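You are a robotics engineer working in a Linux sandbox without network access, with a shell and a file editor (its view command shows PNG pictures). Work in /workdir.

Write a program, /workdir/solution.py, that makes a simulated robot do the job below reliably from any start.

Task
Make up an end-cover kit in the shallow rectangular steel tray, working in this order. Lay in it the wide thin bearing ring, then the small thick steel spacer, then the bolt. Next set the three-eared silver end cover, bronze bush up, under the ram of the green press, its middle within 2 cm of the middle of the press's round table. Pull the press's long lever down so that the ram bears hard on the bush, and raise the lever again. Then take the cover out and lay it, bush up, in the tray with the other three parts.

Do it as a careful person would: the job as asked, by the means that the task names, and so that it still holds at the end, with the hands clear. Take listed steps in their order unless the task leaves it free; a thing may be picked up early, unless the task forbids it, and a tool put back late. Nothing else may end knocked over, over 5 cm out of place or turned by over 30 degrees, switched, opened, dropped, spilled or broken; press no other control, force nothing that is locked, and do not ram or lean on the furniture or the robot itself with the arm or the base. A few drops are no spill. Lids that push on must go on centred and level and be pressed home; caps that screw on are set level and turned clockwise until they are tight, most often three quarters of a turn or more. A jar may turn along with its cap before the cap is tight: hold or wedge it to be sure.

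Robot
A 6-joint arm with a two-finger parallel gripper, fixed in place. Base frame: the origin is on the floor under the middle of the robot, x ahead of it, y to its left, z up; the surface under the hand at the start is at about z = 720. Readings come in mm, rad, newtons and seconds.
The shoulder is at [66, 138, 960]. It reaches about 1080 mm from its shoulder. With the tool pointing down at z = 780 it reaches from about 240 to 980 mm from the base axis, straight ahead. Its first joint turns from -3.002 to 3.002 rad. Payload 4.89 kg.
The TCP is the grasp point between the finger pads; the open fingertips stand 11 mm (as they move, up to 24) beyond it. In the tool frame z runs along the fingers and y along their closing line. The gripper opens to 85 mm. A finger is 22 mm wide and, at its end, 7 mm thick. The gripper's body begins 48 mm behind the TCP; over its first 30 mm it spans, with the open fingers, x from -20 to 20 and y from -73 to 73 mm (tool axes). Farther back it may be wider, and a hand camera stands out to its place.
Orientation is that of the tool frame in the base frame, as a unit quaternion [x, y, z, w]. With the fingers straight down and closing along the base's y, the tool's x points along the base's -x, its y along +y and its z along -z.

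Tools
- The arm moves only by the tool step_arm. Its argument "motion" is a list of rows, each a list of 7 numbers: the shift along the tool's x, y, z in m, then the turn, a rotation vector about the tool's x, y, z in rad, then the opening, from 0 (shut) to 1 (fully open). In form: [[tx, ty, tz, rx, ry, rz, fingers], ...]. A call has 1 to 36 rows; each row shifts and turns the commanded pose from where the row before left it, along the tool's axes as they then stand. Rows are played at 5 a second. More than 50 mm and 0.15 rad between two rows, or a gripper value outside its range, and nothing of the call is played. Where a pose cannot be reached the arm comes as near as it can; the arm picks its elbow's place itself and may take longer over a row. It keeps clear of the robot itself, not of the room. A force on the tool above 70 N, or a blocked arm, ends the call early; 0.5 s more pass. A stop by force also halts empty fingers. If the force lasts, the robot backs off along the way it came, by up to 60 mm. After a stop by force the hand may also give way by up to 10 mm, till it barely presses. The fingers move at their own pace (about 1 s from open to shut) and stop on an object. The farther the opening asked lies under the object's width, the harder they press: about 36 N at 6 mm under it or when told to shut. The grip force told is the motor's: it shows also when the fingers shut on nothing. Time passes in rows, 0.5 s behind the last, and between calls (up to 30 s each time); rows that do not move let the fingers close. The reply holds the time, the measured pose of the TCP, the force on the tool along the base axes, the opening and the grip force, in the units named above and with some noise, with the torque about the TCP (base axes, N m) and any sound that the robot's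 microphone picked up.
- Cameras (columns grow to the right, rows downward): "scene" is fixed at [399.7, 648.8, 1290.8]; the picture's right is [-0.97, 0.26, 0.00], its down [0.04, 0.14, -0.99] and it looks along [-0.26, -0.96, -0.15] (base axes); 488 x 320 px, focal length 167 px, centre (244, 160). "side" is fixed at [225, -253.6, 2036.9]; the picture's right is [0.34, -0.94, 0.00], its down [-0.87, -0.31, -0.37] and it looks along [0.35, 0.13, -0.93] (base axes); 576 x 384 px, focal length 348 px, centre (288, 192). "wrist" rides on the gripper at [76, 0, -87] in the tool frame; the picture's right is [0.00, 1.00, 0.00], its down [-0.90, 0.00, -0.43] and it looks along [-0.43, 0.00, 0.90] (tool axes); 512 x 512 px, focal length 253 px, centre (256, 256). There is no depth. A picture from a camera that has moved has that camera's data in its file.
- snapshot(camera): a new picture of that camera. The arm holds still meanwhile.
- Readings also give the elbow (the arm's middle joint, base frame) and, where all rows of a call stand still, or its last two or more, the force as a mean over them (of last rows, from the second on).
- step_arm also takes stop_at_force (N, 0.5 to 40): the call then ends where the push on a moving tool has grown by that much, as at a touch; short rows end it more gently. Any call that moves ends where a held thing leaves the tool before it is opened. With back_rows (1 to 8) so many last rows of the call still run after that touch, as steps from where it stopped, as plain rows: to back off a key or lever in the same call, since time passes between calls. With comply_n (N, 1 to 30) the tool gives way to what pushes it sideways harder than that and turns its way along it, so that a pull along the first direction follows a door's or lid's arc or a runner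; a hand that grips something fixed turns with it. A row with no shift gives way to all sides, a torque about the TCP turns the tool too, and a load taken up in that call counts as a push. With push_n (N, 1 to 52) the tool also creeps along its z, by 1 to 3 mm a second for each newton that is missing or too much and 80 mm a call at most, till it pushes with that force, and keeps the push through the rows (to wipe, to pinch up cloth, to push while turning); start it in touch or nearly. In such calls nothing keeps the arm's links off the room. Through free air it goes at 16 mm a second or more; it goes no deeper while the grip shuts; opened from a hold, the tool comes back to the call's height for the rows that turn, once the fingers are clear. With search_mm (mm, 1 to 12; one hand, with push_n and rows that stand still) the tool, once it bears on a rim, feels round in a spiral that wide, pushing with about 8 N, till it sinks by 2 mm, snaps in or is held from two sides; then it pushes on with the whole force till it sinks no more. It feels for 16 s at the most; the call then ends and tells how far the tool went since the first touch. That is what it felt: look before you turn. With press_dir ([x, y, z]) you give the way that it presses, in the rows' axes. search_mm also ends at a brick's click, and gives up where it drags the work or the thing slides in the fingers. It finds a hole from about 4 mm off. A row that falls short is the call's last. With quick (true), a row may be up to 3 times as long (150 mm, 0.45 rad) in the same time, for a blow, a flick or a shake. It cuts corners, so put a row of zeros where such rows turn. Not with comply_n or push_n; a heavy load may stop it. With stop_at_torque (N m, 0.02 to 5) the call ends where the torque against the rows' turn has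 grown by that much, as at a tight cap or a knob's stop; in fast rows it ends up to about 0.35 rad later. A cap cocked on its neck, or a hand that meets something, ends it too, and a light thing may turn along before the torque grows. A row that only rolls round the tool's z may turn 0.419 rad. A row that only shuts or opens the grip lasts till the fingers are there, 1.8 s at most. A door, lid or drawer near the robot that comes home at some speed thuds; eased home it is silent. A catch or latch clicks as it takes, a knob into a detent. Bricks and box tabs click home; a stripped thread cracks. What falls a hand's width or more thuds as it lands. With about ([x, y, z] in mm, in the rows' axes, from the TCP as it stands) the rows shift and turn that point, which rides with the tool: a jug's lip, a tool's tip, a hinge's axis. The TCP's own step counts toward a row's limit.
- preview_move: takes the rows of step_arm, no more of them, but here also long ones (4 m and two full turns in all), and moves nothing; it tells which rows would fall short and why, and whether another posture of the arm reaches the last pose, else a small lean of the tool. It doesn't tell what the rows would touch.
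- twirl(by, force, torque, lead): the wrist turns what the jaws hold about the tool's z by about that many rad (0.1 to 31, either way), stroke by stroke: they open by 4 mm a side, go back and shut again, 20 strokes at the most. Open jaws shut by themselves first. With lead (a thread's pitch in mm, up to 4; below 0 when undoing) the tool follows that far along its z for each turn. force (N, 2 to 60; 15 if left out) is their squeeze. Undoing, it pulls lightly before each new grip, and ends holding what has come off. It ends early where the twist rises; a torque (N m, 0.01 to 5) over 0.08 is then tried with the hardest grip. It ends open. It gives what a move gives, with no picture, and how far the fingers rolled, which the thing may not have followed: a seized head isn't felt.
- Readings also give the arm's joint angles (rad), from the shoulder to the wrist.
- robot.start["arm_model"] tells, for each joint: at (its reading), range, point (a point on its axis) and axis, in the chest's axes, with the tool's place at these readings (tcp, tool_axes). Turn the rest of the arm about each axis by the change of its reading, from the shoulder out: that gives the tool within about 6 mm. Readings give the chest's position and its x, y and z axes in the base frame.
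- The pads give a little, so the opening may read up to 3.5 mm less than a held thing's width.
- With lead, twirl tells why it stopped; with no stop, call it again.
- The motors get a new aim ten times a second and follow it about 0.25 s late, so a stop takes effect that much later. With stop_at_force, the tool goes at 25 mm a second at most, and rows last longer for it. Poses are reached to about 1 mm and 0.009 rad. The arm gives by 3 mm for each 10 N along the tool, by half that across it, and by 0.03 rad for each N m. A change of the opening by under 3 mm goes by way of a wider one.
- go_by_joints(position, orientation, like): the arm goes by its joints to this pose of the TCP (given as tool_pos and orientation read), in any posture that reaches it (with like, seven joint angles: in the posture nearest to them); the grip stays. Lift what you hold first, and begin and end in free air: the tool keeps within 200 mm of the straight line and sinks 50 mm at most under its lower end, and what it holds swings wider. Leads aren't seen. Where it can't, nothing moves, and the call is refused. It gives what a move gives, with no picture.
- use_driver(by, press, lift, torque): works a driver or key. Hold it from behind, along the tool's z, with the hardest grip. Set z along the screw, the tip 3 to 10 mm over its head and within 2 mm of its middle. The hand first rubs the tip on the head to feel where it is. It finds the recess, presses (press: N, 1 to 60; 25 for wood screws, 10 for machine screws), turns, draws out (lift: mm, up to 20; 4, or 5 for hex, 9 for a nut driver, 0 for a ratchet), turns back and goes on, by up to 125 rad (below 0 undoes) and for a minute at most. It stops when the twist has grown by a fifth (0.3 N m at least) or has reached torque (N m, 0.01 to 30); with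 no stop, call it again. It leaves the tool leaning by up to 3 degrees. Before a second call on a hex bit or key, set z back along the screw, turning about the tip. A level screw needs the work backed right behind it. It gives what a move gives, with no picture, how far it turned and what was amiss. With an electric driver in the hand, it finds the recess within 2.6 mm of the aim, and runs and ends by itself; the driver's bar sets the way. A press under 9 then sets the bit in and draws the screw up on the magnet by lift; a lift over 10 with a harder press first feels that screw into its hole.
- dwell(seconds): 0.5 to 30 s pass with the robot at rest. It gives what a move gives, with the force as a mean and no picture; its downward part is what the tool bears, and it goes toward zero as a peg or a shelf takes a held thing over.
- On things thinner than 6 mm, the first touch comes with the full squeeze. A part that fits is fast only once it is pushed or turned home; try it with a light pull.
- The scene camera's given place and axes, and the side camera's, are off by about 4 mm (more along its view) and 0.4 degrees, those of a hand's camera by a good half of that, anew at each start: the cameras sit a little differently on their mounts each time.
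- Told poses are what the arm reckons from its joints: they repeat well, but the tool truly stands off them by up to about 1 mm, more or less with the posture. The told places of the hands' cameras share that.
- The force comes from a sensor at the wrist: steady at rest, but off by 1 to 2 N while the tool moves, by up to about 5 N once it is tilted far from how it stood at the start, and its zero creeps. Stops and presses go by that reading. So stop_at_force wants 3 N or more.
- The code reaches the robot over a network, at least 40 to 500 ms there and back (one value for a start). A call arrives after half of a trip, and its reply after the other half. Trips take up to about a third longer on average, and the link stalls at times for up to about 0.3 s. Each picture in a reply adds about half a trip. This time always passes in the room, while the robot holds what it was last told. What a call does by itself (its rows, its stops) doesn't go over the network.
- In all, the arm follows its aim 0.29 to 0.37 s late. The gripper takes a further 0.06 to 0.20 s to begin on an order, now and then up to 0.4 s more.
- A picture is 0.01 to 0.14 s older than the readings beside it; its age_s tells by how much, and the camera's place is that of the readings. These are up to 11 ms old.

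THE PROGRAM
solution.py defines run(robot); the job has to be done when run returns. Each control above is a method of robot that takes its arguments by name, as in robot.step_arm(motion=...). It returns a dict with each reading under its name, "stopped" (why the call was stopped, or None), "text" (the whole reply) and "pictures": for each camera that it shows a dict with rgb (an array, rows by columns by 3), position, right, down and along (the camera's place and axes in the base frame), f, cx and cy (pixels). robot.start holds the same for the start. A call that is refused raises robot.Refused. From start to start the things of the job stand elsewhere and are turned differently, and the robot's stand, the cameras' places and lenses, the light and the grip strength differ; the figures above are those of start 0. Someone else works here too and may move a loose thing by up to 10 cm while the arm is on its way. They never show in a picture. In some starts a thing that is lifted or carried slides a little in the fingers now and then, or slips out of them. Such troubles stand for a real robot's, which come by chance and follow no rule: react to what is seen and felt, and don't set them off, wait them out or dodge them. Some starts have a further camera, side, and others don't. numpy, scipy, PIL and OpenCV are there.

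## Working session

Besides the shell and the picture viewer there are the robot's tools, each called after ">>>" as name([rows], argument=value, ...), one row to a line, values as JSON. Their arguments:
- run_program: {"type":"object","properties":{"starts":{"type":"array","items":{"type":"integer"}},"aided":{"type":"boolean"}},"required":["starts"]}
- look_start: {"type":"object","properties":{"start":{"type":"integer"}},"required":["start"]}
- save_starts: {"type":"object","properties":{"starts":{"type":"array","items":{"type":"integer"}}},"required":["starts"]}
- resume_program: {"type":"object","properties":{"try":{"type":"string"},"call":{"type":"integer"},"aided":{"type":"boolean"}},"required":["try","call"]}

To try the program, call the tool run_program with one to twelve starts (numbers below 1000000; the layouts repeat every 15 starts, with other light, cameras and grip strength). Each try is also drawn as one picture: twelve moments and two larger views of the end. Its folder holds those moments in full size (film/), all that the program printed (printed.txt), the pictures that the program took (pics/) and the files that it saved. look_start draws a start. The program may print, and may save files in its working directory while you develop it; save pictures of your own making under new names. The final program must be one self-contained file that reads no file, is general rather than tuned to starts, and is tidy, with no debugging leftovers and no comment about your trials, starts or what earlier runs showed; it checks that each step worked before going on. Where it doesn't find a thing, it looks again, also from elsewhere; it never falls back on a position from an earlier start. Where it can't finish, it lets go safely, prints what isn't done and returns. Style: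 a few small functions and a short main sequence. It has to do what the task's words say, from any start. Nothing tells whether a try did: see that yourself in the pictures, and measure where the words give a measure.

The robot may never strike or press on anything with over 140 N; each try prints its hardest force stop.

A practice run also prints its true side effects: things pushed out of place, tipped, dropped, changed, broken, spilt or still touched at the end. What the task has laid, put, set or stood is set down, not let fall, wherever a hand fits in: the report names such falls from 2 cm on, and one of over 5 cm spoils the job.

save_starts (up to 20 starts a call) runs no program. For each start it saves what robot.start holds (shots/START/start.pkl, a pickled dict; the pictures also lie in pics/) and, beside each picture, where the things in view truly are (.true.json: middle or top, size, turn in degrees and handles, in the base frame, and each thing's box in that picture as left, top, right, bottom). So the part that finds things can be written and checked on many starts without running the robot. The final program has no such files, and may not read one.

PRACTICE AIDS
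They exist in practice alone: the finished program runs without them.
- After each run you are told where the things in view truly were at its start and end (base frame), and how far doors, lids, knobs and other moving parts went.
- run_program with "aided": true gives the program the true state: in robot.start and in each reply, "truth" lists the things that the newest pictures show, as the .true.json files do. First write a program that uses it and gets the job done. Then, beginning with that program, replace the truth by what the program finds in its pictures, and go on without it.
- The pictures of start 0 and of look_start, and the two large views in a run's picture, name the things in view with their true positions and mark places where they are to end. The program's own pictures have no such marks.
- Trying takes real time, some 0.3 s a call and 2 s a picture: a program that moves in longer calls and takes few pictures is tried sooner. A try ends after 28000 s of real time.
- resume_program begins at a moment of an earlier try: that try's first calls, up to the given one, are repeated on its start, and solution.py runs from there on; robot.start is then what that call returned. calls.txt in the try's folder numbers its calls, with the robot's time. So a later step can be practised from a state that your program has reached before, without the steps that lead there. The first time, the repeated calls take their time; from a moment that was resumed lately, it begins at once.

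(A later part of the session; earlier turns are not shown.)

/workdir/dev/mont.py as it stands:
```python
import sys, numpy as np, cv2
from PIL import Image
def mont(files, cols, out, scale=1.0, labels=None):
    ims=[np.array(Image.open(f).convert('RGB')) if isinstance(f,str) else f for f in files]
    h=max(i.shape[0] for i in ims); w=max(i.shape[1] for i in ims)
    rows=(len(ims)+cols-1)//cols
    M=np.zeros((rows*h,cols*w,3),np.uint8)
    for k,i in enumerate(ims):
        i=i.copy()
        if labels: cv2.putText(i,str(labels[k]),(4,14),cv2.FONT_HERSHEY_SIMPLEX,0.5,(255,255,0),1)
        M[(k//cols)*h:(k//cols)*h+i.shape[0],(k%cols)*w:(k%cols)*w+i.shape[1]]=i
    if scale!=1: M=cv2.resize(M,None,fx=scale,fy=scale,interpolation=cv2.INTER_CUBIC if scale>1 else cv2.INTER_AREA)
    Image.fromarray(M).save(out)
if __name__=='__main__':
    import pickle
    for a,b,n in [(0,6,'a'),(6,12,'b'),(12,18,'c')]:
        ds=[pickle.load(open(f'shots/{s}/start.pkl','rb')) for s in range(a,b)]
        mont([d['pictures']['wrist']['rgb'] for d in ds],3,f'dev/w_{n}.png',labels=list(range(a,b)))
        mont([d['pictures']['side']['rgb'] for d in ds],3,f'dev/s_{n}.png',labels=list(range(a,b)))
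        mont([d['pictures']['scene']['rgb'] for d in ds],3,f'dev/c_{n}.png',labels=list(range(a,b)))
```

View /workdir/dev/w_a.png

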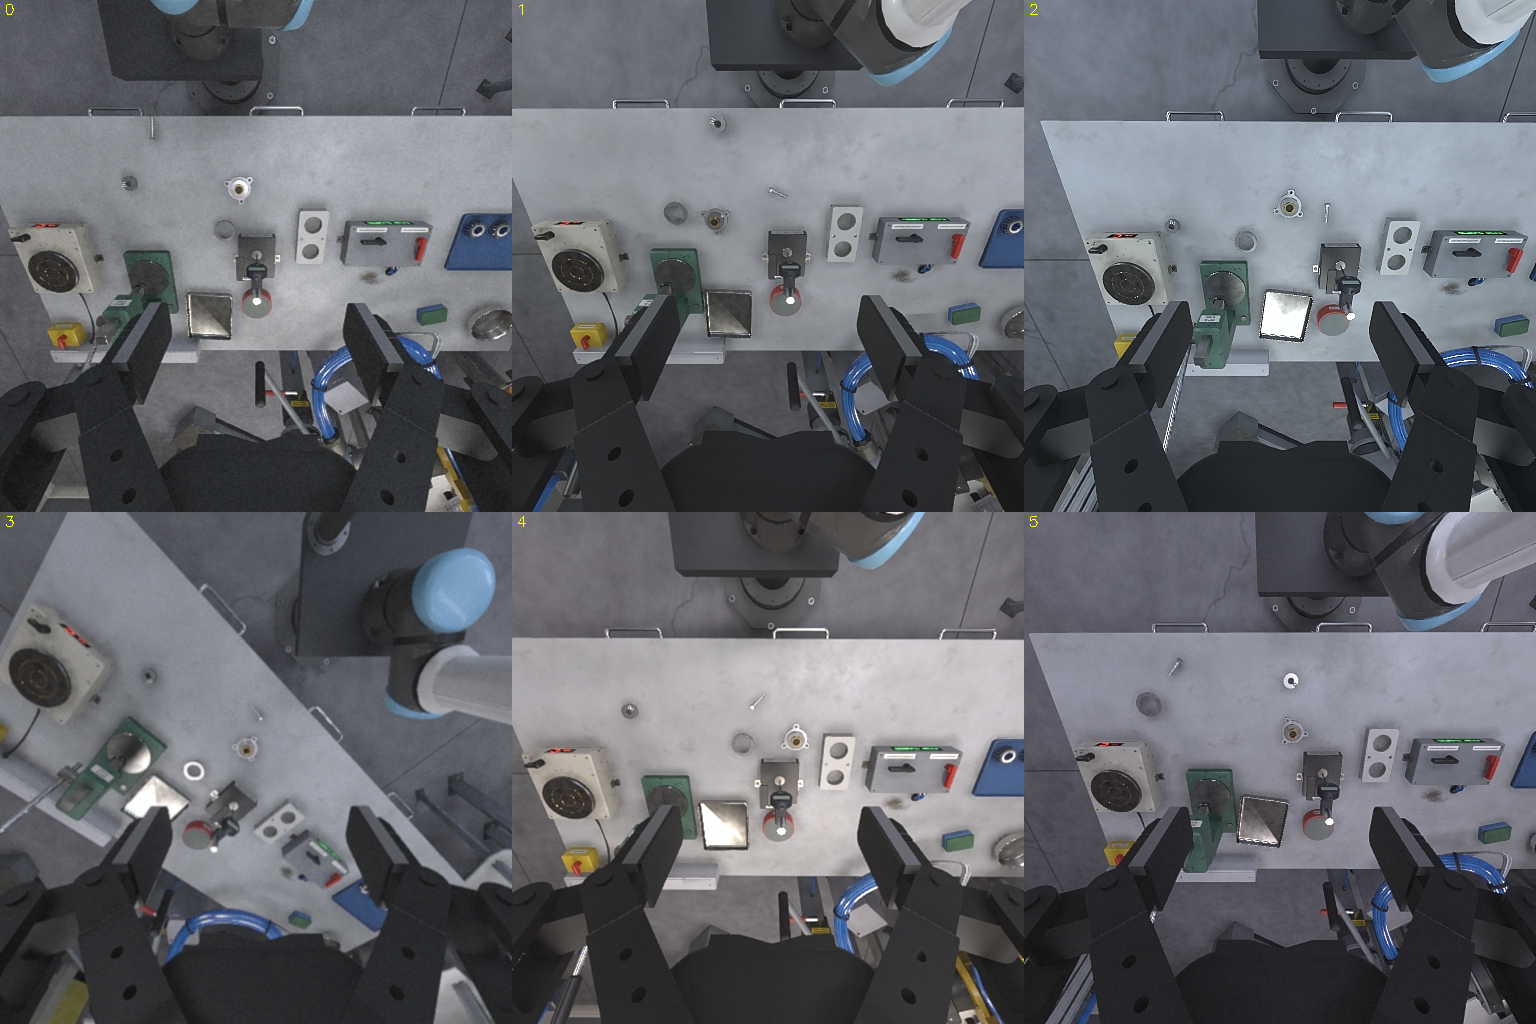

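View /workdir/dev/w_b.png

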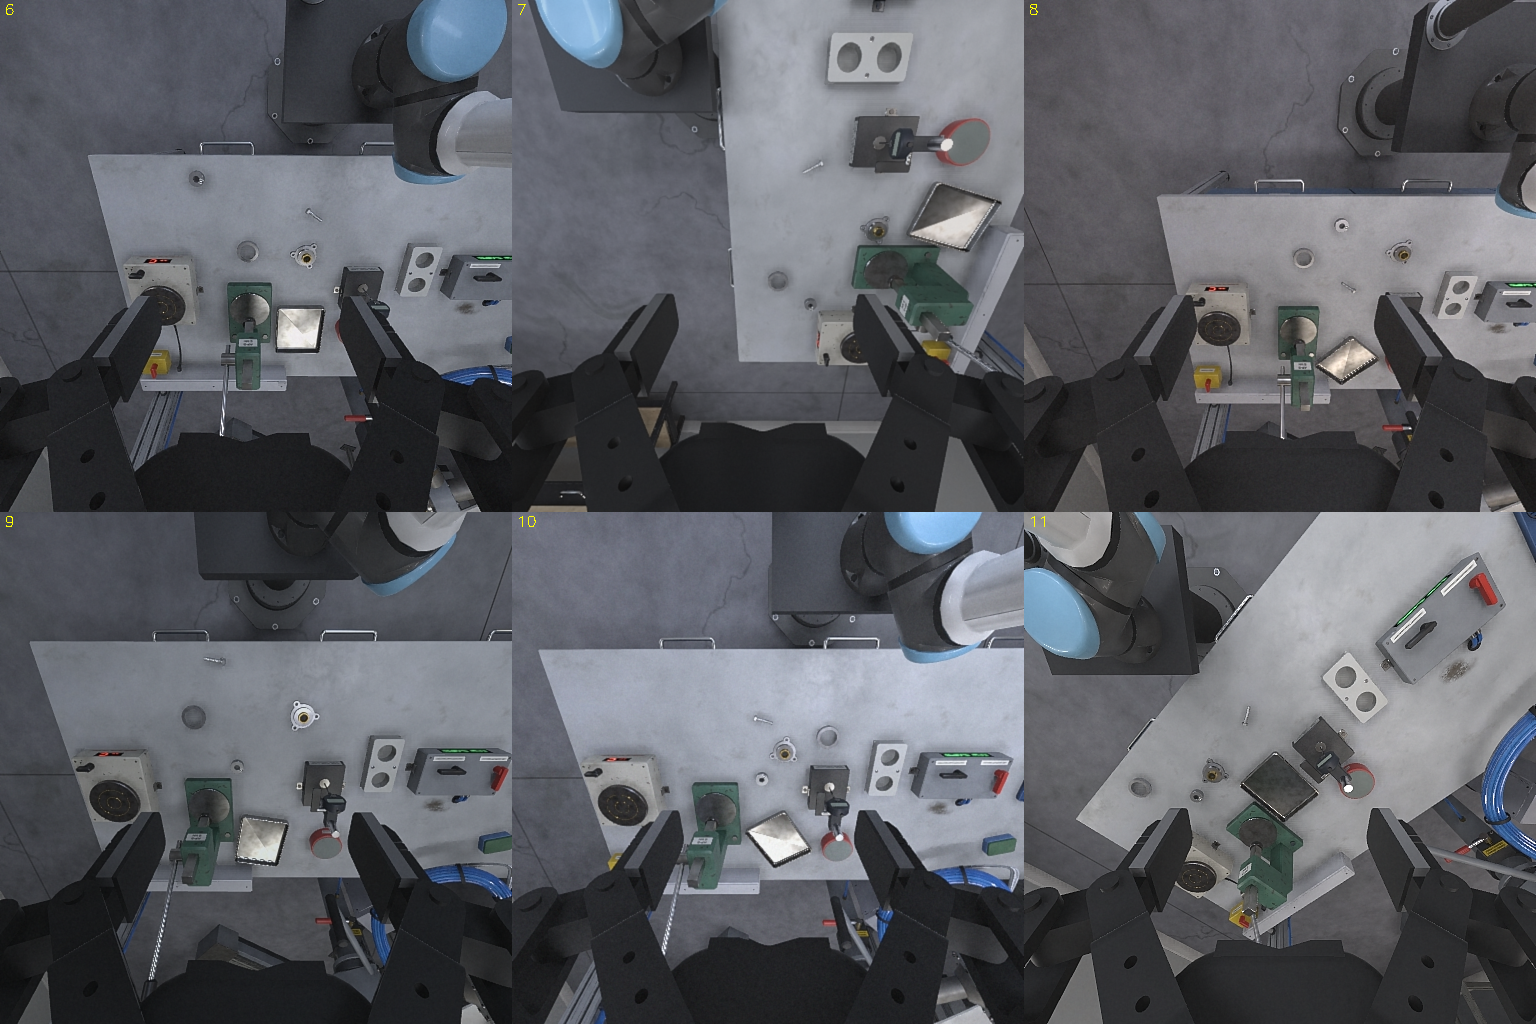

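View /workdir/dev/c_a.png

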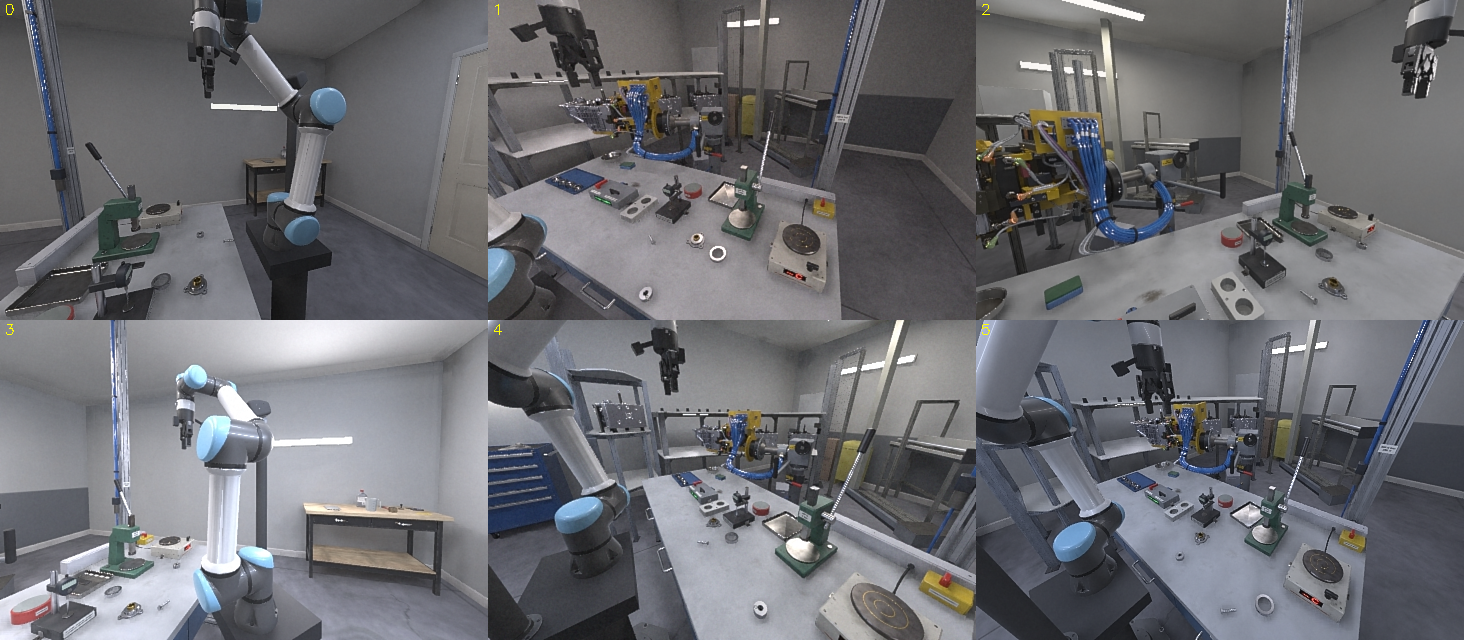

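```bash
cd /workdir; cat > solution.py <<'E'
import numpy as np, pickle
from scipy.spatial.transform import Rotation as Rot

class Arm:
    def __init__(s, robot):
        s.r=robot; s.last=robot.start; s.grip=1.0
        s.sync()
    def sync(s):
        s.p=np.array(s.last['tool_pos'],float); s.R=Rot.from_quat(s.last['orientation']).as_matrix()
    def rows(s,p,R,step=48.,turn=0.14):
        rv=Rot.from_matrix(s.R.T@R).as_rotvec()
        n=int(max(1,np.ceil(np.linalg.norm(p-s.p)/step),np.ceil(np.linalg.norm(rv)/turn)))
        out=[]; Rk=s.R
        for k in range(n):
            out.append(list(Rk.T@(p-s.p)/n/1000)+list(rv/n)+[s.grip])
            Rk=Rk@Rot.from_rotvec(rv/n).as_matrix()
        return out
    def move(s,p,R=None,**kw):
        p=np.array(p,float); R=s.R if R is None else R
        rows=s.rows(p,R)
        for i in range(0,len(rows),36):
            s.last=s.r.step_arm(motion=rows[i:i+36],**kw)
        s.sync()
        print('move',p.round(1),'->',s.p,np.degrees(Rot.from_matrix(s.R.T@R).magnitude()).round(2),s.last['stopped'],list(s.last['pictures']))
        return s.last

def frame(yaw,tilt):
    """tool z leans by tilt towards heading yaw"""
    return Rot.from_euler('z',yaw,degrees=True).as_matrix()@Rot.from_euler('y',-tilt,degrees=True).as_matrix()@np.diag([-1.,1,-1])
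CAM=np.array([76,0,-87.]); LOOK=np.array([-0.4305,0,0.9025])
def run(robot):
    a=Arm(robot)
    T={t['name']+('T' if 'top' in t else ''):t for t in robot.start['truth']} if isinstance(robot.start['truth'],list) else robot.start['truth']
    print(T)
    def look(target,dist,yaw,tilt):
        R=frame(yaw,tilt)
        p=np.array(target)-R@LOOK*dist-R@CAM
        a.move(p,R)
        r=robot.snapshot(camera='wrist')
        return r
    a.move([400,0,1100],frame(0,0))
    print(a.last['text'])
    for n in ['bearing end cover','bearing outer ring','steel spacer','bolt']:
        c=np.array(T[n]['centre'])
        a.move([a.p[0],a.p[1],950])
        r=look(c,190,0,-25.5 if c[0]>400 else -10)
        r=look(c,170,0,10)
    print(r['text'], r.keys())
    a.move([400,-250,950],frame(0,0))
    look([730,-250,800],330,0,35)
    look([730,-250,850],380,-25,45)
    look([730,-250,850],380,30,45)
    a.move([450,-250,1100],frame(0,0))
    look([830,-310,1080],400,-20,55)
    a.move([500,-100,1100],frame(0,0))
    look([914,-59,730],400,0,0)
E
```

```text
(no output)
```

>>> run_program(starts=[0], aided=true)

```text
start 0: the program ran to its end; ended at 45 s after 34 calls; force stops 1, the hardest at 70 N; side effects: none; picture: runs/002_start0/film.png
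truly, at the start (base frame, mm): bearing outer ring middle [568.0, 16.0, 728.0], turned -10.0 degrees; steel drip tray middle [914.0, -59.0, 732.0], turned 87.0 degrees; steel spacer middle [418.0, -261.0, 729.0], turned 6.0 degrees; bolt middle [271.0, -168.0, 729.0], turned 171.0 degrees; bearing end cover middle [433.0, 67.0, 730.0], turned 98.0 degrees; arbor press table top [730.0, -250.0, 760.0], turned -90.0 degrees; press lever middle [833.0, -309.0, 1086.0], turned to -0.0 degrees (shut 0.0, open 118.0); steel drip tray top [914.0, -59.0, 723.0], turned 87.0 degrees
truly, at the end (base frame, mm): bearing outer ring middle [568.0, 16.0, 728.0], turned -10.0 degrees; steel drip tray middle [914.0, -59.0, 732.0], turned 87.0 degrees; steel spacer middle [363.0, -344.0, 729.0], turned 1.0 degrees; bolt middle [271.0, -168.0, 729.0], turned 171.0 degrees; bearing end cover middle [433.0, 67.0, 730.0], turned 98.0 degrees; arbor press table top [730.0, -250.0, 760.0], turned -90.0 degrees; press lever middle [833.0, -309.0, 1086.0], turned to -0.0 degrees (shut 0.0, open 118.0); steel drip tray top [914.0, -59.0, 723.0], turned 87.0 degrees; press ram middle [730.0, -250.0, 926.0], slid to 0.0 (shut 0.0, open 45.0); gauge lifting lever middle [645.0, 76.0, 858.0], turned to -0.0 degrees (shut 0.0, open 60.0); red degreaser wick tin middle [843.0, 120.0, 744.0], turned -90.0 degrees; gauge plunger middle [640.0, 120.0, 801.0], slid to -0.0 (shut 0.0, open 37.0)
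truly, parts that move: press lever turns from 0 (shut) to 118 (open) degrees: -0 at the start, -0 to -0 on the way, -0 at the end; gauge lifting lever turns from 0 (shut) to 60 (open) degrees: -0 at the start, -0 to -0 on the way, -0 at the end; bronze bush slides from 0 (shut) to 11 (open) mm: 0 at the start, 0 to 0 on the way, 0 at the end; gauge plunger slides from 0 (shut) to 37 (open) mm: -0 at the start, -0 to -0 on the way, -0 at the end; press ram slides from 0 (shut) to 45 (open) mm: 0 at the start, 0 to 0 on the way, 0 at the end; bolts drawer slides from 0 (shut) to 360 (open) mm: 0 at the start, 0 to 0 on the way, 0 at the end; black clamp lever turns from 0 (shut) to 90 (open) degrees: 0 at the start, 0 to 0 on the way, 0 at the end; safety gear drawer slides from 0 (shut) to 360 (open) mm: 0 at the start, 0 to 0 on the way, 0 at the end
20.0, 740.0]}, 'arbor press tableT': {'name': 'arbor press table', 'top': [730.0, -250.0, 760.0], 'size': [120.0, 120.0], 'yaw': -90.0}, 'press lever': {'name': 'press lever', 'centre': [833.0, -309.0, 1086.0], 'handles': [[892.0, -310.0, 1215.0]], 'moves': 'turns', 'axis': [0.0, -1.0, 0.0], 'pivot': [764.0, -310.0, 938.0], 'now': -0.0, 'shut_open': [0.0, 118.0]}, 'steel drip trayT': {'name': 'steel drip tray', 'top': [914.0, -59.0, 723.0], 'size': [158.0, 198.0], 'yaw': 87.0}}
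move [ 400.    0. 1100.] -> [3.9980e+02 8.0000e-01 1.0998e+03] 0.26 None []
t: 2.4
tool_pos: [399.8, 0.8, 1099.8]
orientation: [0.0, 1.0, 0.002, -0.001]
force: [-0.4, -0.3, -0.1]
torque: [0.03, -0.08, 0.01]
gripper_width: 85.2
grasp_force: 0.1
joint angles: [-0.405, -0.435, 0.0, 2.014, 1.576, 1.569, -0.403]
elbow: [-102.0, 76.9, 1344.9]
joints allow a turn about the tool's z of: [3.316, -2.618]
chest position: [0.0, -0.0, 960.0]
chest axes: [[1.0, 0.0, 0.0], [0.0, 1.0, 0.0], [0.0, 0.0, 1.0]]
move [3.998e+02 8.000e-01 9.500e+02] -> [3.999e+02 6.000e-01 9.501e+02] 0.11 None []
move [464.1  67.  808.7] -> [464.9  66.  809.1] 0.31 None []
move [424.2  67.  795.9] -> [423.9  68.  796. ] 0.27 None []
move [423.9  68.  950. ] -> [423.8  67.2 949.9] 0.23 None []
move [599.1  16.  806.7] -> [572.1  23.9 829.2] 5.24 stopped in row 5: the force on the tool passed its limit at 70 N (the readings are from after the stop); the commanded pose is now the measured one []
move [559.2  16.  793.9] -> [558.9  15.9 793.6] 0.59 None []
move [558.9  15.9 950. ] -> [558.7  16.1 950.7] 0.0 None []
move [ 449.1 -261.   807.7] -> [ 448.1 -260.9  806.9] 0.52 None []
move [ 409.2 -261.   794.9] -> [ 409.6 -261.8  795.2] 0.53 None []
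move [ 409.6 -261.8  950. ] -> [ 408.7 -261.5  950. ] 0.36 None []
move [ 280.  -168.   813.2] -> [ 279.7 -168.4  812.9] 0.21 None []
move [ 262.2 -168.   794.9] -> [ 270.1 -167.6  802.7] 8.51 None []
taken dict_keys(['stopped', 'text', 'taken', 'truth', 'pictures'])
move [ 400. -250.  950.] -> [ 400.  -250.3  950.8] 0.36 None []
move [ 555.  -250.   934.8] -> [ 554.3 -250.3  935.2] 0.2 None []
move [ 509.8 -147.3  969. ] -> [ 509.5 -147.4  969.5] 0.58 None []
move [ 519.6 -371.5  969. ] -> [ 520.5 -371.1  967.5] 0.2 None []
move [ 450. -250. 1100.] -> [ 449.7 -250.5 1101. ] 0.32 None []
move [ 567.2 -214.4 1158.4] -> [ 567.7 -214.3 1158.5] 0.51 None []
move [ 500. -100. 1100.] -> [ 500.6  -99.9 1099.3] 0.51 None []
move [ 817.8  -59.  1004. ] -> [ 817.1  -58.  1002.5] 0.41 None []
```

```bash
cd /workdir; ls runs/002_start0 runs/002_start0/pics; cat runs/002_start0/calls.txt | cut -c1-200 | head -20; python3 -c "
import sys,glob; sys.path.insert(0,'dev')
from mont import mont
f=sorted(glob.glob('runs/002_start0/pics/*wrist.png'))
print(f)
mont(f[1:9],4,'dev/a.png',labels=range(1,9))
mont(f[9:],3,'dev/b.png',labels=range(9,20))
"
```

```text
runs/002_start0:
calls.txt
film
film.png
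pics
printed.txt
solution.py

runs/002_start0/pics:
000_scene.json
000_scene.png
000_side.json
000_side.png
000_wrist.json
000_wrist.png
005_wrist.json
005_wrist.png
007_wrist.json
007_wrist.png
011_wrist.json
011_wrist.png
013_wrist.json
013_wrist.png
017_wrist.json
017_wrist.png
019_wrist.json
019_wrist.png
023_wrist.json
023_wrist.png
025_wrist.json
025_wrist.png
029_wrist.json
029_wrist.png
031_wrist.json
031_wrist.png
033_wrist.json
033_wrist.png
037_wrist.json
037_wrist.png
041_wrist.json
041_wrist.png
1 2.4 s step_arm
2 4.1 s step_arm
3 5.7 s step_arm
4 5.9 s snapshot
5 7.9 s step_arm
6 8.1 s snapshot
7 9.9 s step_arm
8 11.8 s step_arm
9 12.0 s snapshot
10 13.8 s step_arm
11 14.0 s snapshot
12 15.8 s step_arm
13 18.0 s step_arm
14 18.2 s snapshot
15 20.2 s step_arm
16 20.4 s snapshot
17 22.1 s step_arm
18 23.9 s step_arm
19 24.1 s snapshot
20 25.7 s step_arm
['runs/002_start0/pics/000_wrist.png', 'runs/002_start0/pics/005_wrist.png', 'runs/002_start0/pics/007_wrist.png', 'runs/002_start0/pics/011_wrist.png', 'runs/002_start0/pics/013_wrist.png', 'runs/002_start0/pics/017_wrist.png', 'runs/002_start0/pics/019_wrist.png', 'runs/002_start0/pics/023_wrist.png', 'runs/002_start0/pics/025_wrist.png', 'runs/002_start0/pics/029_wrist.png', 'runs/002_start0/pics/031_wrist.png', 'runs/002_start0/pics/033_wrist.png', 'runs/002_start0/pics/037_wrist.png', 'runs/002_start0/pics/041_wrist.png']
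```

View /workdir/dev/a.png

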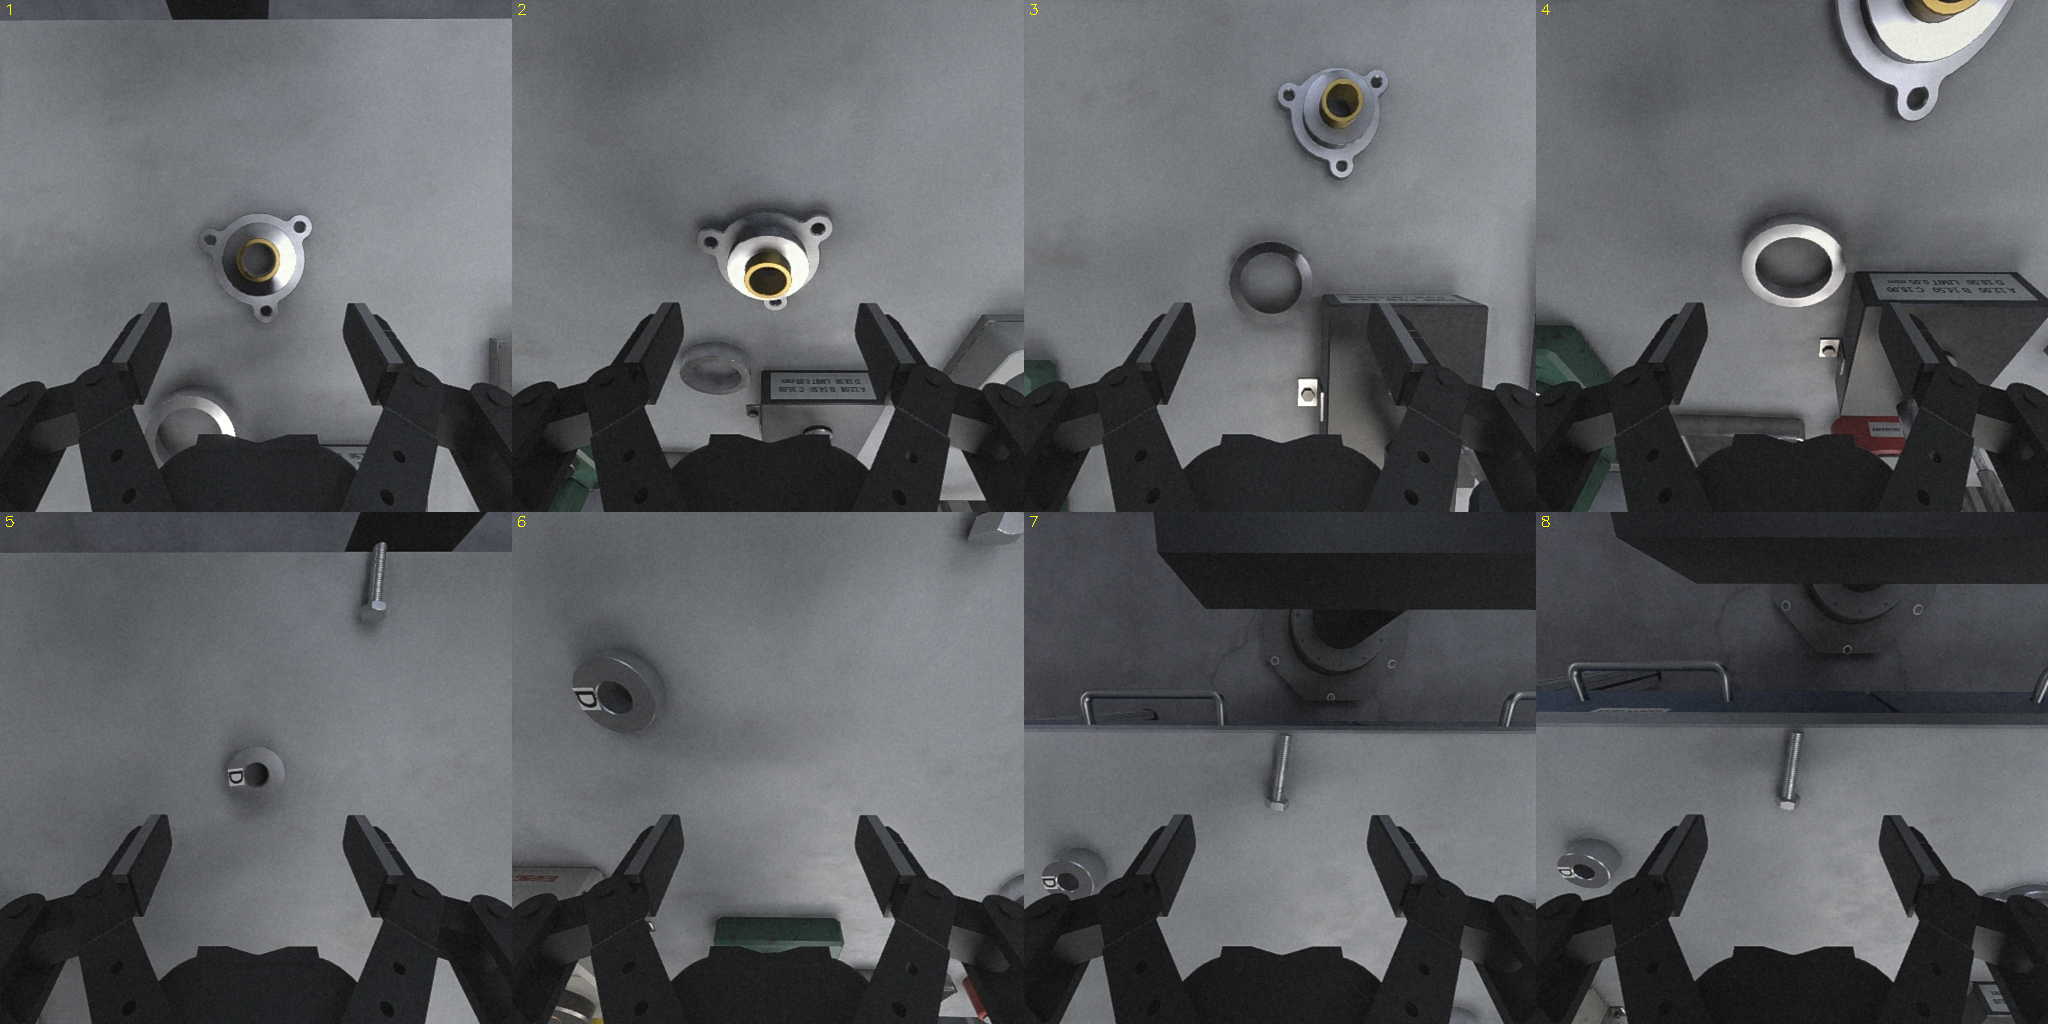

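View /workdir/dev/b.png

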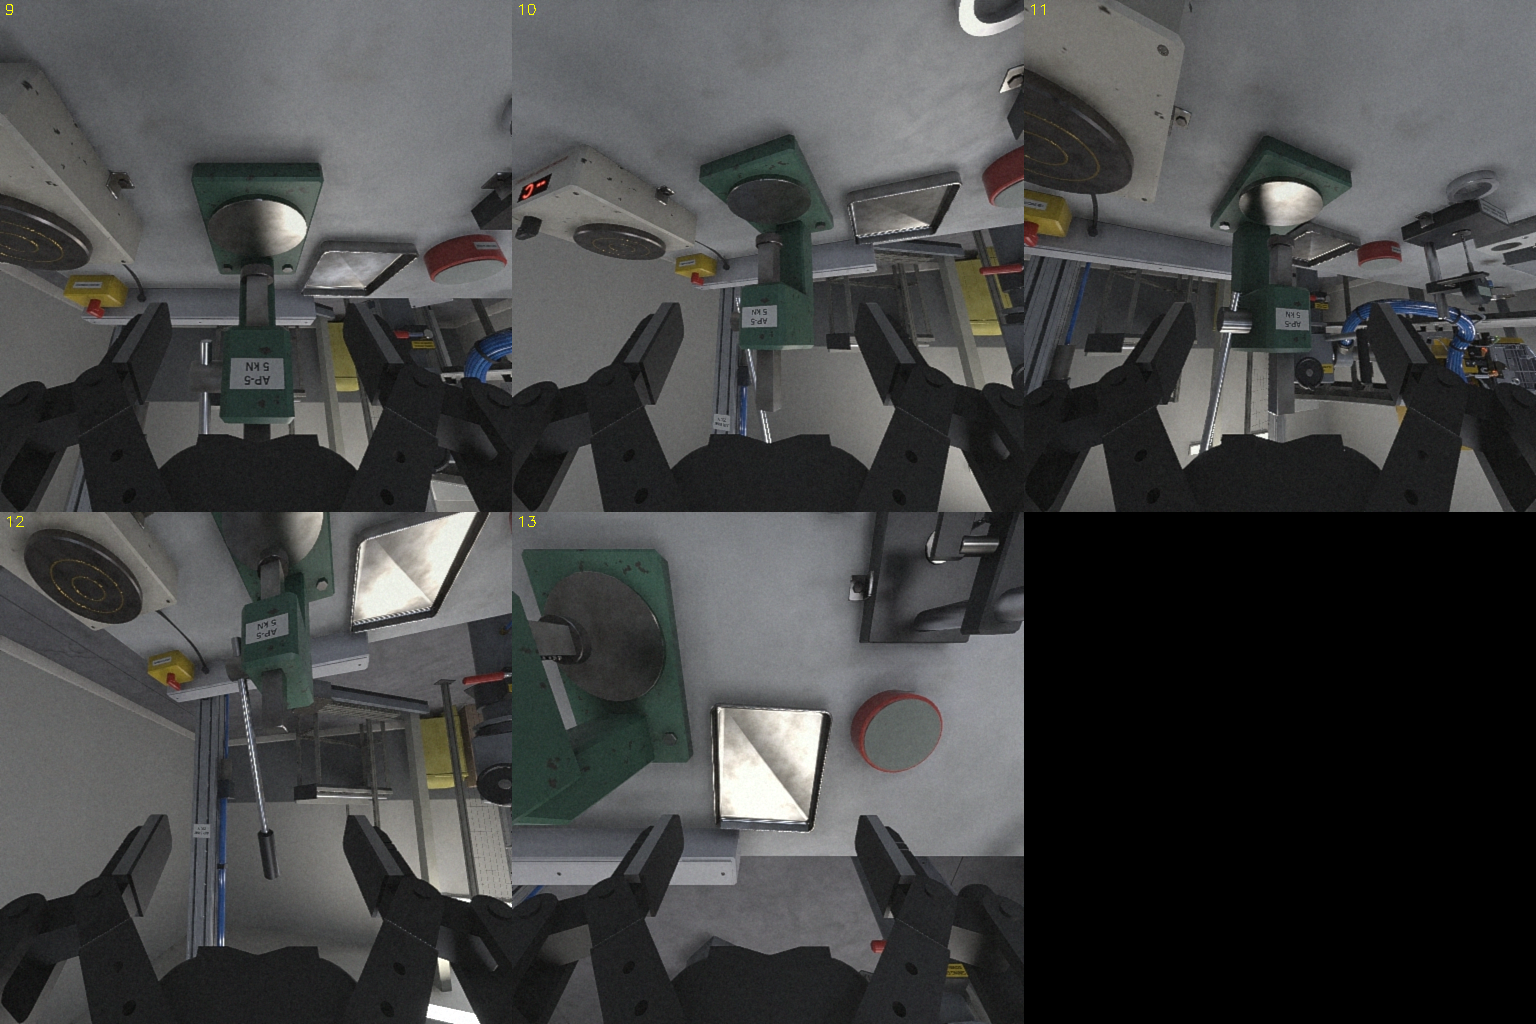

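```bash
cd /workdir; cat > dev/lib0.py <<'E'
import numpy as np, pickle
from scipy.spatial.transform import Rotation as Rot
np.set_printoptions(suppress=True,precision=2,linewidth=200)
class Arm:
    def __init__(s, robot):
        s.r=robot; s.last=robot.start; s.grip=1.0
        s.sync()
    def sync(s):
        s.p=np.array(s.last['tool_pos'],float); s.R=Rot.from_quat(s.last['orientation']).as_matrix()
    def rows(s,poses,step=48.,turn=0.14):
        out=[]; p0,R0=s.p,s.R
        for p,R in poses:
            rv=Rot.from_matrix(R0.T@R).as_rotvec()
            n=int(max(1,np.ceil(np.linalg.norm(p-p0)/step),np.ceil(np.linalg.norm(rv)/turn)))
            Rk=R0
            for k in range(n):
                out.append([float(v) for v in list(Rk.T@(p-p0)/n/1000)+list(rv/n)+[s.grip]])
                Rk=Rk@Rot.from_rotvec(rv/n).as_matrix()
            p0,R0=p,R
        return out
    def path(s,poses,step=48.,turn=0.14,**kw):
        poses=[(np.array(p,float),R) for p,R in poses]
        rows=s.rows(poses,step,turn); p,R=poses[-1]
        for i in range(0,len(rows),36):
            s.last=s.r.step_arm(motion=rows[i:i+36],**kw)
            if s.last['stopped']: break
        mp=np.array(s.last['tool_pos']); mR=Rot.from_quat(s.last['orientation']).as_matrix()
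        if s.last['stopped'] or 'commanded pose is now' in s.last['text']: s.sync()
        else: s.p,s.R=p,R
        extra=[l for l in s.last['text'].split('\n') if l.split(':')[0] not in('t','tool_pos','orientation','force','torque','gripper_width','grasp_force','joint angles','elbow','chest position','chest axes',"joints allow a turn about the tool's z of")]
        print('move',p,'err',mp-p,np.degrees(Rot.from_matrix(mR.T@R).magnitude()).round(2),'F',s.last['force'],'w',s.last['gripper_width'],s.last['grasp_force'],'q',s.last['joint angles'],extra)
        return s.last
    def move(s,p,R=None,**kw):
        return s.path([(p,s.R if R is None else R)],**kw)
    def fingers(s,w):
        s.grip=w/85.
        return s.move(s.p)
def frame(yaw,tilt,roll=0):
    return Rot.from_euler('z',yaw,degrees=True).as_matrix()@Rot.from_euler('y',-tilt,degrees=True).as_matrix()@np.diag([-1.,1,-1])@Rot.from_euler('z',roll,degrees=True).as_matrix()
CAM=np.array([76,0,-87.]); LOOK=np.array([-0.4305,0,0.9025])
def truth(r):
    return {t['name']+('T' if 'top' in t else ''):t for t in r['truth']}
def look(a,target,dist,yaw,tilt,roll=0):
    R=frame(yaw,tilt,roll)
    a.move(np.array(target)-R@LOOK*dist-R@CAM,R)
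    return a.r.snapshot(camera='wrist')
E
cat dev/lib0.py - > solution.py <<'E'
def run(robot):
    a=Arm(robot)
    a.move([350,420,1170],frame(-15,0)); robot.snapshot(camera='scene')
    a.move([350,420,1170],frame(75,0)); robot.snapshot(camera='scene')
    a.fingers(55); robot.snapshot(camera='scene'); robot.snapshot(camera='wrist')
    a.fingers(0); robot.snapshot(camera='scene'); robot.snapshot(camera='wrist')
    a.fingers(85)
    a.move([350,420,1170],frame(-60,0)); robot.snapshot(camera='scene')
    a.move([400,100,1100],frame(0,0))
    # gauge
    look(a,[680,120,830],380,0,30)
    look(a,[680,120,830],330,40,25)
    a.move([a.p[0],a.p[1],1100])
    look(a,[680,120,830],380,-60,20)
    a.move([500,0,1100],frame(0,0))
    look(a,[433,67,740],250,60,35)
    a.move([450,-100,1000],frame(0,0))
    look(a,[730,-250,830],330,-30,50)
    a.move([450,-250,1000],frame(0,30))
    look(a,[730,-250,830],300,0,55)
    a.move([450,-250,1000],frame(0,30))
    a.move([550,-50,1100],frame(-40,30))
    a.move([750,-50,1100],frame(-80,30))
    look(a,[770,-250,830],300,-80,40)
    a.move([750,-50,1100],frame(-80,30))
    look(a,[830,-310,1086],400,-70,65)
    a.move([450,-250,1150],frame(0,30))
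    look(a,[520,-500,760],400,-20,0)
    rows=a.rows([(np.array([1300,-300,900.]),frame(0,0))])
    print(robot.preview_move(motion=rows))
    print(robot.preview_move(motion=[[0,0,0.05,0,0,0,1]]))
E
```

```text
(no output)
```

>>> run_program(starts=[0], aided=true)

```text
start 0: the program ran to its end; ended at 62 s after 43 calls; force stops 0; side effects: none; picture: runs/003_start0/film.png
truly, at the start (base frame, mm): bearing outer ring middle [568.0, 16.0, 728.0], turned -10.0 degrees; steel drip tray middle [914.0, -59.0, 732.0], turned 87.0 degrees; steel spacer middle [418.0, -261.0, 729.0], turned 6.0 degrees; bolt middle [271.0, -168.0, 729.0], turned 171.0 degrees; bearing end cover middle [433.0, 67.0, 730.0], turned 98.0 degrees; arbor press table top [730.0, -250.0, 760.0], turned -90.0 degrees; press lever middle [833.0, -309.0, 1086.0], turned to -0.0 degrees (shut 0.0, open 118.0); steel drip tray top [914.0, -59.0, 723.0], turned 87.0 degrees
truly, at the end (base frame, mm): bearing outer ring middle [568.0, 16.0, 728.0], turned -10.0 degrees; steel drip tray middle [914.0, -59.0, 732.0], turned 87.0 degrees; steel spacer middle [418.0, -261.0, 729.0], turned 6.0 degrees; bolt middle [271.0, -168.0, 729.0], turned 171.0 degrees; bearing end cover middle [433.0, 67.0, 730.0], turned 98.0 degrees; arbor press table top [730.0, -250.0, 760.0], turned -90.0 degrees; press lever middle [833.0, -309.0, 1086.0], turned to -0.0 degrees (shut 0.0, open 118.0); steel drip tray top [914.0, -59.0, 723.0], turned 87.0 degrees; heater switch middle [565.0, -578.0, 808.0], turned to 0.0 degrees (shut 0.0, open 90.0); press ram middle [730.0, -250.0, 926.0], slid to 0.0 (shut 0.0, open 45.0); safety gear drawer middle [386.0, -320.0, 597.0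], slid to 0.0 (shut 0.0, open 360.0)
truly, parts that move: press lever turns from 0 (shut) to 118 (open) degrees: -0 at the start, -0 to -0 on the way, -0 at the end; black clamp lever turns from 0 (shut) to 90 (open) degrees: 0 at the start, 0 to 0 on the way, 0 at the end; gauge lifting lever turns from 0 (shut) to 60 (open) degrees: -0 at the start, -0 to -0 on the way, -0 at the end; bronze bush slides from 0 (shut) to 11 (open) mm: 0 at the start, 0 to 0 on the way, 0 at the end; gauge plunger slides from 0 (shut) to 37 (open) mm: -0 at the start, -0 to -0 on the way, -0 at the end; bolts drawer slides from 0 (shut) to 360 (open) mm: 0 at the start, 0 to 0 on the way, 0 at the end; gauge power key slides from 0 (shut) to 2 (open) mm: -0 at the start, -0 to -0 on the way, -0 at the end; press ram slides from 0 (shut) to 45 (open) mm: 0 at the start, 0 to 0 on the way, 0 at the end
], 'pivot': [764.0, -310.0, 938.0], 'now': -0.0, 'shut_open': [0.0, 118.0]}, {'name': 'steel drip tray', 'top': [914.0, -59.0, 723.0], 'size': [158.0, 198.0], 'yaw': 87.0}, {'name': 'heater switch', 'centre': [565.0, -578.0, 808.0], 'handles': [[565.0, -591.0, 814.0]], 'moves': 'turns', 'axis': [0.0, 0.0, 1.0], 'pivot': [565.0, -575.0, 790.0], 'now': 0.0, 'shut_open': [0.0, 90.0]}, {'name': 'press ram', 'centre': [730.0, -250.0, 926.0], 'moves': 'slides', 'axis': [0.0, 0.0, -1.0], 'now': 0.0, 'shut_open': [0.0, 45.0]}, {'name': 'safety gear drawer', 'centre': [386.0, -320.0, 597.0], 'handles': [[212.0, -320.0, 605.0]], 'moves': 'slides', 'axis': [-1.0, 0.0, 0.0], 'now': 0.0, 'shut_open': [0.0, 360.0]}], 'pictures': {}}
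{'stopped': None, 'text': 'every row is in reach', 'every row is in reach': '', 'truth': [{'name': 'bearing outer ring', 'centre': [568.0, 16.0, 728.0], 'size': [69.0, 66.0, 16.0], 'yaw': -10.0, 'tilt': 0, 'foot_top_z': [720.0, 736.0]}, {'name': 'steel drip tray', 'centre': [914.0, -59.0, 732.0], 'size': [170.0, 210.0, 25.0], 'yaw': 87.0, 'tilt': 0, 'foot_top_z': [720.0, 745.0]}, {'name': 'steel spacer', 'centre': [418.0, -261.0, 729.0], 'size': [42.0, 42.0, 18.0], 'yaw': 6.0, 'tilt': 0, 'foot_top_z': [720.0, 738.0]}, {'name': 'bolt', 'centre': [271.0, -168.0, 729.0], 'size': [58.0, 20.0, 17.0], 'yaw': 171.0, 'tilt': 0, 'foot_top_z': [720.0, 737.0]}, {'name': 'bearing end cover', 'centre': [433.0, 67.0, 730.0], 'size': [84.0, 84.0, 20.0], 'yaw': 98.0, 'tilt': 0, 'foot_top_z': [720.0, 740.0]}, {'name': 'arbor press table', 'top': [730.0, -250.0, 760.0], 'size': [120.0, 120.0], 'yaw': -90.0}, {'name': 'press lever', 'centre': [833.0, -309.0, 1086.0], 'handles': [[892.0, -310.0, 1215.0]], 'moves': 'turns', 'axis': [0.0, -1.0, 0.0], 'pivot': [764.0, -310.0, 938.0], 'now': -0.0, 'shut_open': [0.0, 118.0]}, {'name': 'steel drip tray', 'top': [914.0, -59.0, 723.0], 'size': [158.0, 198.0], 'yaw': 87.0}, {'name': 'heater switch', 'centre': [565.0, -578.0, 808.0], 'handles': [[565.0, -591.0, 814.0]], 'moves': 'turns', 'axis': [0.0, 0.0, 1.0], 'pivot': [565.0, -575.0, 790.0], 'now': 0.0, 'shut_open': [0.0, 90.0]}, {'name': 'press ram', 'centre': [730.0, -250.0, 926.0], 'moves': 'slides', 'axis': [0.0, 0.0, -1.0], 'now': 0.0, 'shut_open': [0.0, 45.0]}, {'name': 'safety gear drawer', 'centre': [386.0, -320.0, 597.0], 'handles': [[212.0, -320.0, 605.0]], 'moves': 'slides', 'axis': [-1.0, 0.0, 0.0], 'now': 0.0, 'shut_open': [0.0, 360.0]}], 'pictures': {}}
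```

```bash
cd /workdir; cut -c1-420 runs/003_start0/printed.txt; python3 -c "
import sys,glob; sys.path.insert(0,'dev')
from mont import mont
f=sorted(glob.glob('runs/003_start0/pics/*scene.png'))
print(f)
mont(f[1:],2,'dev/a.png',scale=1.8,labels=[x[-13:-10] for x in f[1:]])
f=sorted(glob.glob('runs/003_start0/pics/*wrist.png'))
mont(f[1:],4,'dev/b.png',labels=[x[-13:-10] for x in f[1:]])
"
```

```text
move [ 350.  420. 1170.] err [ 0.   0.1 -0.4] 0.17 F [-0.3, -0.4, 0.0] w 85.2 0.1 q [0.702, 0.005, 0.0, 1.496, 1.497, 1.571, 0.963] []
move [ 350.  420. 1170.] err [ 0.2  0.1 -0.3] 0.16 F [0.3, -0.3, 0.2] w 85.2 0.1 q [0.7, 0.005, 0.0, 1.496, 1.499, 1.569, -0.607] []
move [ 350.  420. 1170.] err [ 0.2  0.1 -0.4] 0.3 F [0.3, -0.4, 0.3] w 55.2 0.1 q [0.7, 0.005, 0.0, 1.496, 1.499, 1.569, -0.604] ['mean force: [0.25, -0.6, 0.09]']
move [ 350.  420. 1170.] err [ 0.2  0.1 -0.4] 0.3 F [0.2, -0.4, -0.3] w 0.0 26.3 q [0.7, 0.005, 0.0, 1.496, 1.499, 1.569, -0.604] ['mean force: [0.18, -0.38, -0.09]']
move [ 350.  420. 1170.] err [ 0.2  0.1 -0.4] 0.3 F [0.1, -0.6, -0.1] w 85.2 0.1 q [0.7, 0.005, 0.0, 1.496, 1.499, 1.569, -0.604] ['mean force: [0.27, -0.32, -0.07]']
move [ 350.  420. 1170.] err [ 0.1  0.1 -0.6] 0.28 F [-0.6, -0.9, 0.0] w 85.2 0.0 q [0.7, 0.003, 0.0, 1.499, 1.503, 1.569, 1.744] []
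move [ 400.  100. 1100.] err [-0.5 -0.3  0.3] 0.34 F [0.0, 0.0, 0.4] w 85.2 0.1 q [-0.105, -0.396, 0.0, 1.991, 1.593, 1.567, -0.101] []
move [ 476.17  120.   1007.86] err [0.13 0.3  0.44] 0.19 F [-0.6, -0.7, 0.7] w 85.2 0.1 q [-0.049, -0.33, 0.0, 2.417, 2.609, 1.545, -0.04] []
move [565.88  24.24 993.15] err [ 0.02 -0.74  0.45] 0.25 F [0.4, -0.5, 0.9] w 85.2 0.1 q [-0.417, -0.075, 0.0, 2.155, 2.281, 1.178, -1.077] []
move [ 565.88   24.24 1100.  ] err [-0.28 -0.34  0.6 ] 0.22 F [0.0, 0.0, 0.7] w 85.2 0.1 q [-0.417, -0.176, 0.0, 1.95, 1.977, 1.18, -1.073] []
move [ 595.08  267.09 1040.56] err [-0.18  0.21  0.64] 0.11 F [-0.1, -0.4, -1.3] w 85.2 0.1 q [0.375, 0.255, 0.0, 1.595, 1.902, 1.915, 1.415] []
move [ 500.    0. 1100.] err [-0.4  0.5  0.1] 0.28 F [-0.2, -0.4, -0.4] w 85.2 0.1 q [-0.311, -0.171, 0.0, 1.836, 1.667, 1.567, -0.309] []
move [380.29 -24.29 835.42] err [0.21 0.19 0.18] 0.32 F [0.4, -1.1, 2.1] w 85.2 0.1 q [-1.009, -0.175, 0.0, 2.676, 2.185, 1.031, -2.143] []
move [ 450. -100. 1000.] err [-0.7  0.1 -0.4] 0.26 F [0.1, -0.2, -0.2] w 85.2 0.1 q [-0.593, -0.213, 0.0, 2.131, 1.918, 1.567, -0.593] []
move [ 553.36 -148.02  914.91] err [ 0.04 -0.28  0.29] 0.29 F [-0.3, -0.1, -0.5] w 85.2 0.1 q [-0.576, 0.293, 0.0, 2.531, 3.697, 1.529, -0.03] []
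move [ 450. -250. 1000.] err [ 0.6 -0.3  0.4] 0.36 F [0.7, -0.7, -0.6] w 85.2 0.1 q [-1.124, -0.234, 0.0, 2.306, 2.313, 1.098, -1.063] []
move [ 549.   -250.    891.86] err [-0.4  -0.2  -0.06] 0.34 F [-0.7, -0.8, 1.1] w 85.2 0.0 q [-1.066, 0.401, 0.0, 2.454, 3.456, 0.775, -0.803] []
move [ 450. -250. 1000.] err [-0.5 -0.1 -0.5] 0.29 F [0.4, -0.3, -0.1] w 85.2 0.0 q [-1.126, -0.236, 0.0, 2.309, 2.32, 1.1, -1.066] []
move [ 550.  -50. 1100.] err [-0.2  0.5  0.4] 0.23 F [-0.4, -0.3, -0.1] w 85.2 0.1 q [-0.272, -0.209, 0.0, 2.07, 2.34, 1.78, 0.375] []
move [ 750.  -50. 1100.] err [0. 0. 0.] 0.21 F [0.1, 0.4, -1.3] w 85.2 0.1 q [-0.096, 0.417, 0.0, 1.292, 1.862, 2.077, 1.26] []
move [742.42 -93.59 936.6 ] err [-0.82  0.09 -0.6 ] 0.1 F [-0.4, 0.3, -1.4] w 85.2 0.0 q [-0.115, 0.555, 0.0, 1.621, 2.41, 2.234, 1.203] []
move [ 750.  -50. 1100.] err [-0.3  0.1  0.7] 0.29 F [-1.5, 0.0, -1.0] w 85.2 0.1 q [-0.098, 0.415, 0.0, 1.292, 1.862, 2.073, 1.255] []
move [ 731.16  -38.44 1114.61] err [ 1.94 -2.16 -2.41] 5.46 F [-0.9, 0.5, -1.2] w 85.2 0.2 q [0.038, 0.398, 0.0, 1.597, 2.447, 2.546, 1.044] ["out of reach, approached as far as the arm can: row 5 (row 5: the arm would meet the robot's body; short by 4.0 mm and 0.087 rad)"]
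move [ 450. -250. 1150.] err [ -3.1   2.9 -13.5] 5.47 F [-0.1, -0.3, 0.0] w 85.2 0.0 q [-1.136, -0.33, 0.0, 1.979, 1.813, 1.086, -1.045] []
move [ 429.6 -467.1 1034. ] err [-11.2  14.3 -32.5] 5.8 F [0.0, 0.4, 0.2] w 85.2 0.2 q [-1.143, 0.264, 0.0, 1.614, 1.78, 1.552, -0.773] []
{'stopped': None, 'text': 'would fall short: row 10, 11, 12, 13, 14, 15, 16, 17, 18, 19 (row 10: joint 3 at its end (1 is at the shoulder); short by 14.0 mm and 0.0 rad; no clear posture reaches the last pose from here)', 'would fall short': 'row 10, 11, 12, 13, 14, 15, 16, 17, 18, 19 (row 10: joint 3 at its end (1 is at the shoulder); short by 14.0 mm and 0.0 rad; no clear posture reaches the last pose from here)', 
{'stopped': None, 'text': 'every row is in reach', 'every row is in reach': '', 'truth': [{'name': 'bearing outer ring', 'centre': [568.0, 16.0, 728.0], 'size': [69.0, 66.0, 16.0], 'yaw': -10.0, 'tilt': 0, 'foot_top_z': [720.0, 736.0]}, {'name': 'steel drip tray', 'centre': [914.0, -59.0, 732.0], 'size': [170.0, 210.0, 25.0], 'yaw': 87.0, 'tilt': 0, 'foot_top_z': [720.0, 745.0]}, {'name': 'steel spacer', 'centre': [4
['runs/003_start0/pics/000_scene.png', 'runs/003_start0/pics/002_scene.png', 'runs/003_start0/pics/004_scene.png', 'runs/003_start0/pics/006_scene.png', 'runs/003_start0/pics/009_scene.png', 'runs/003_start0/pics/014_scene.png']
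```

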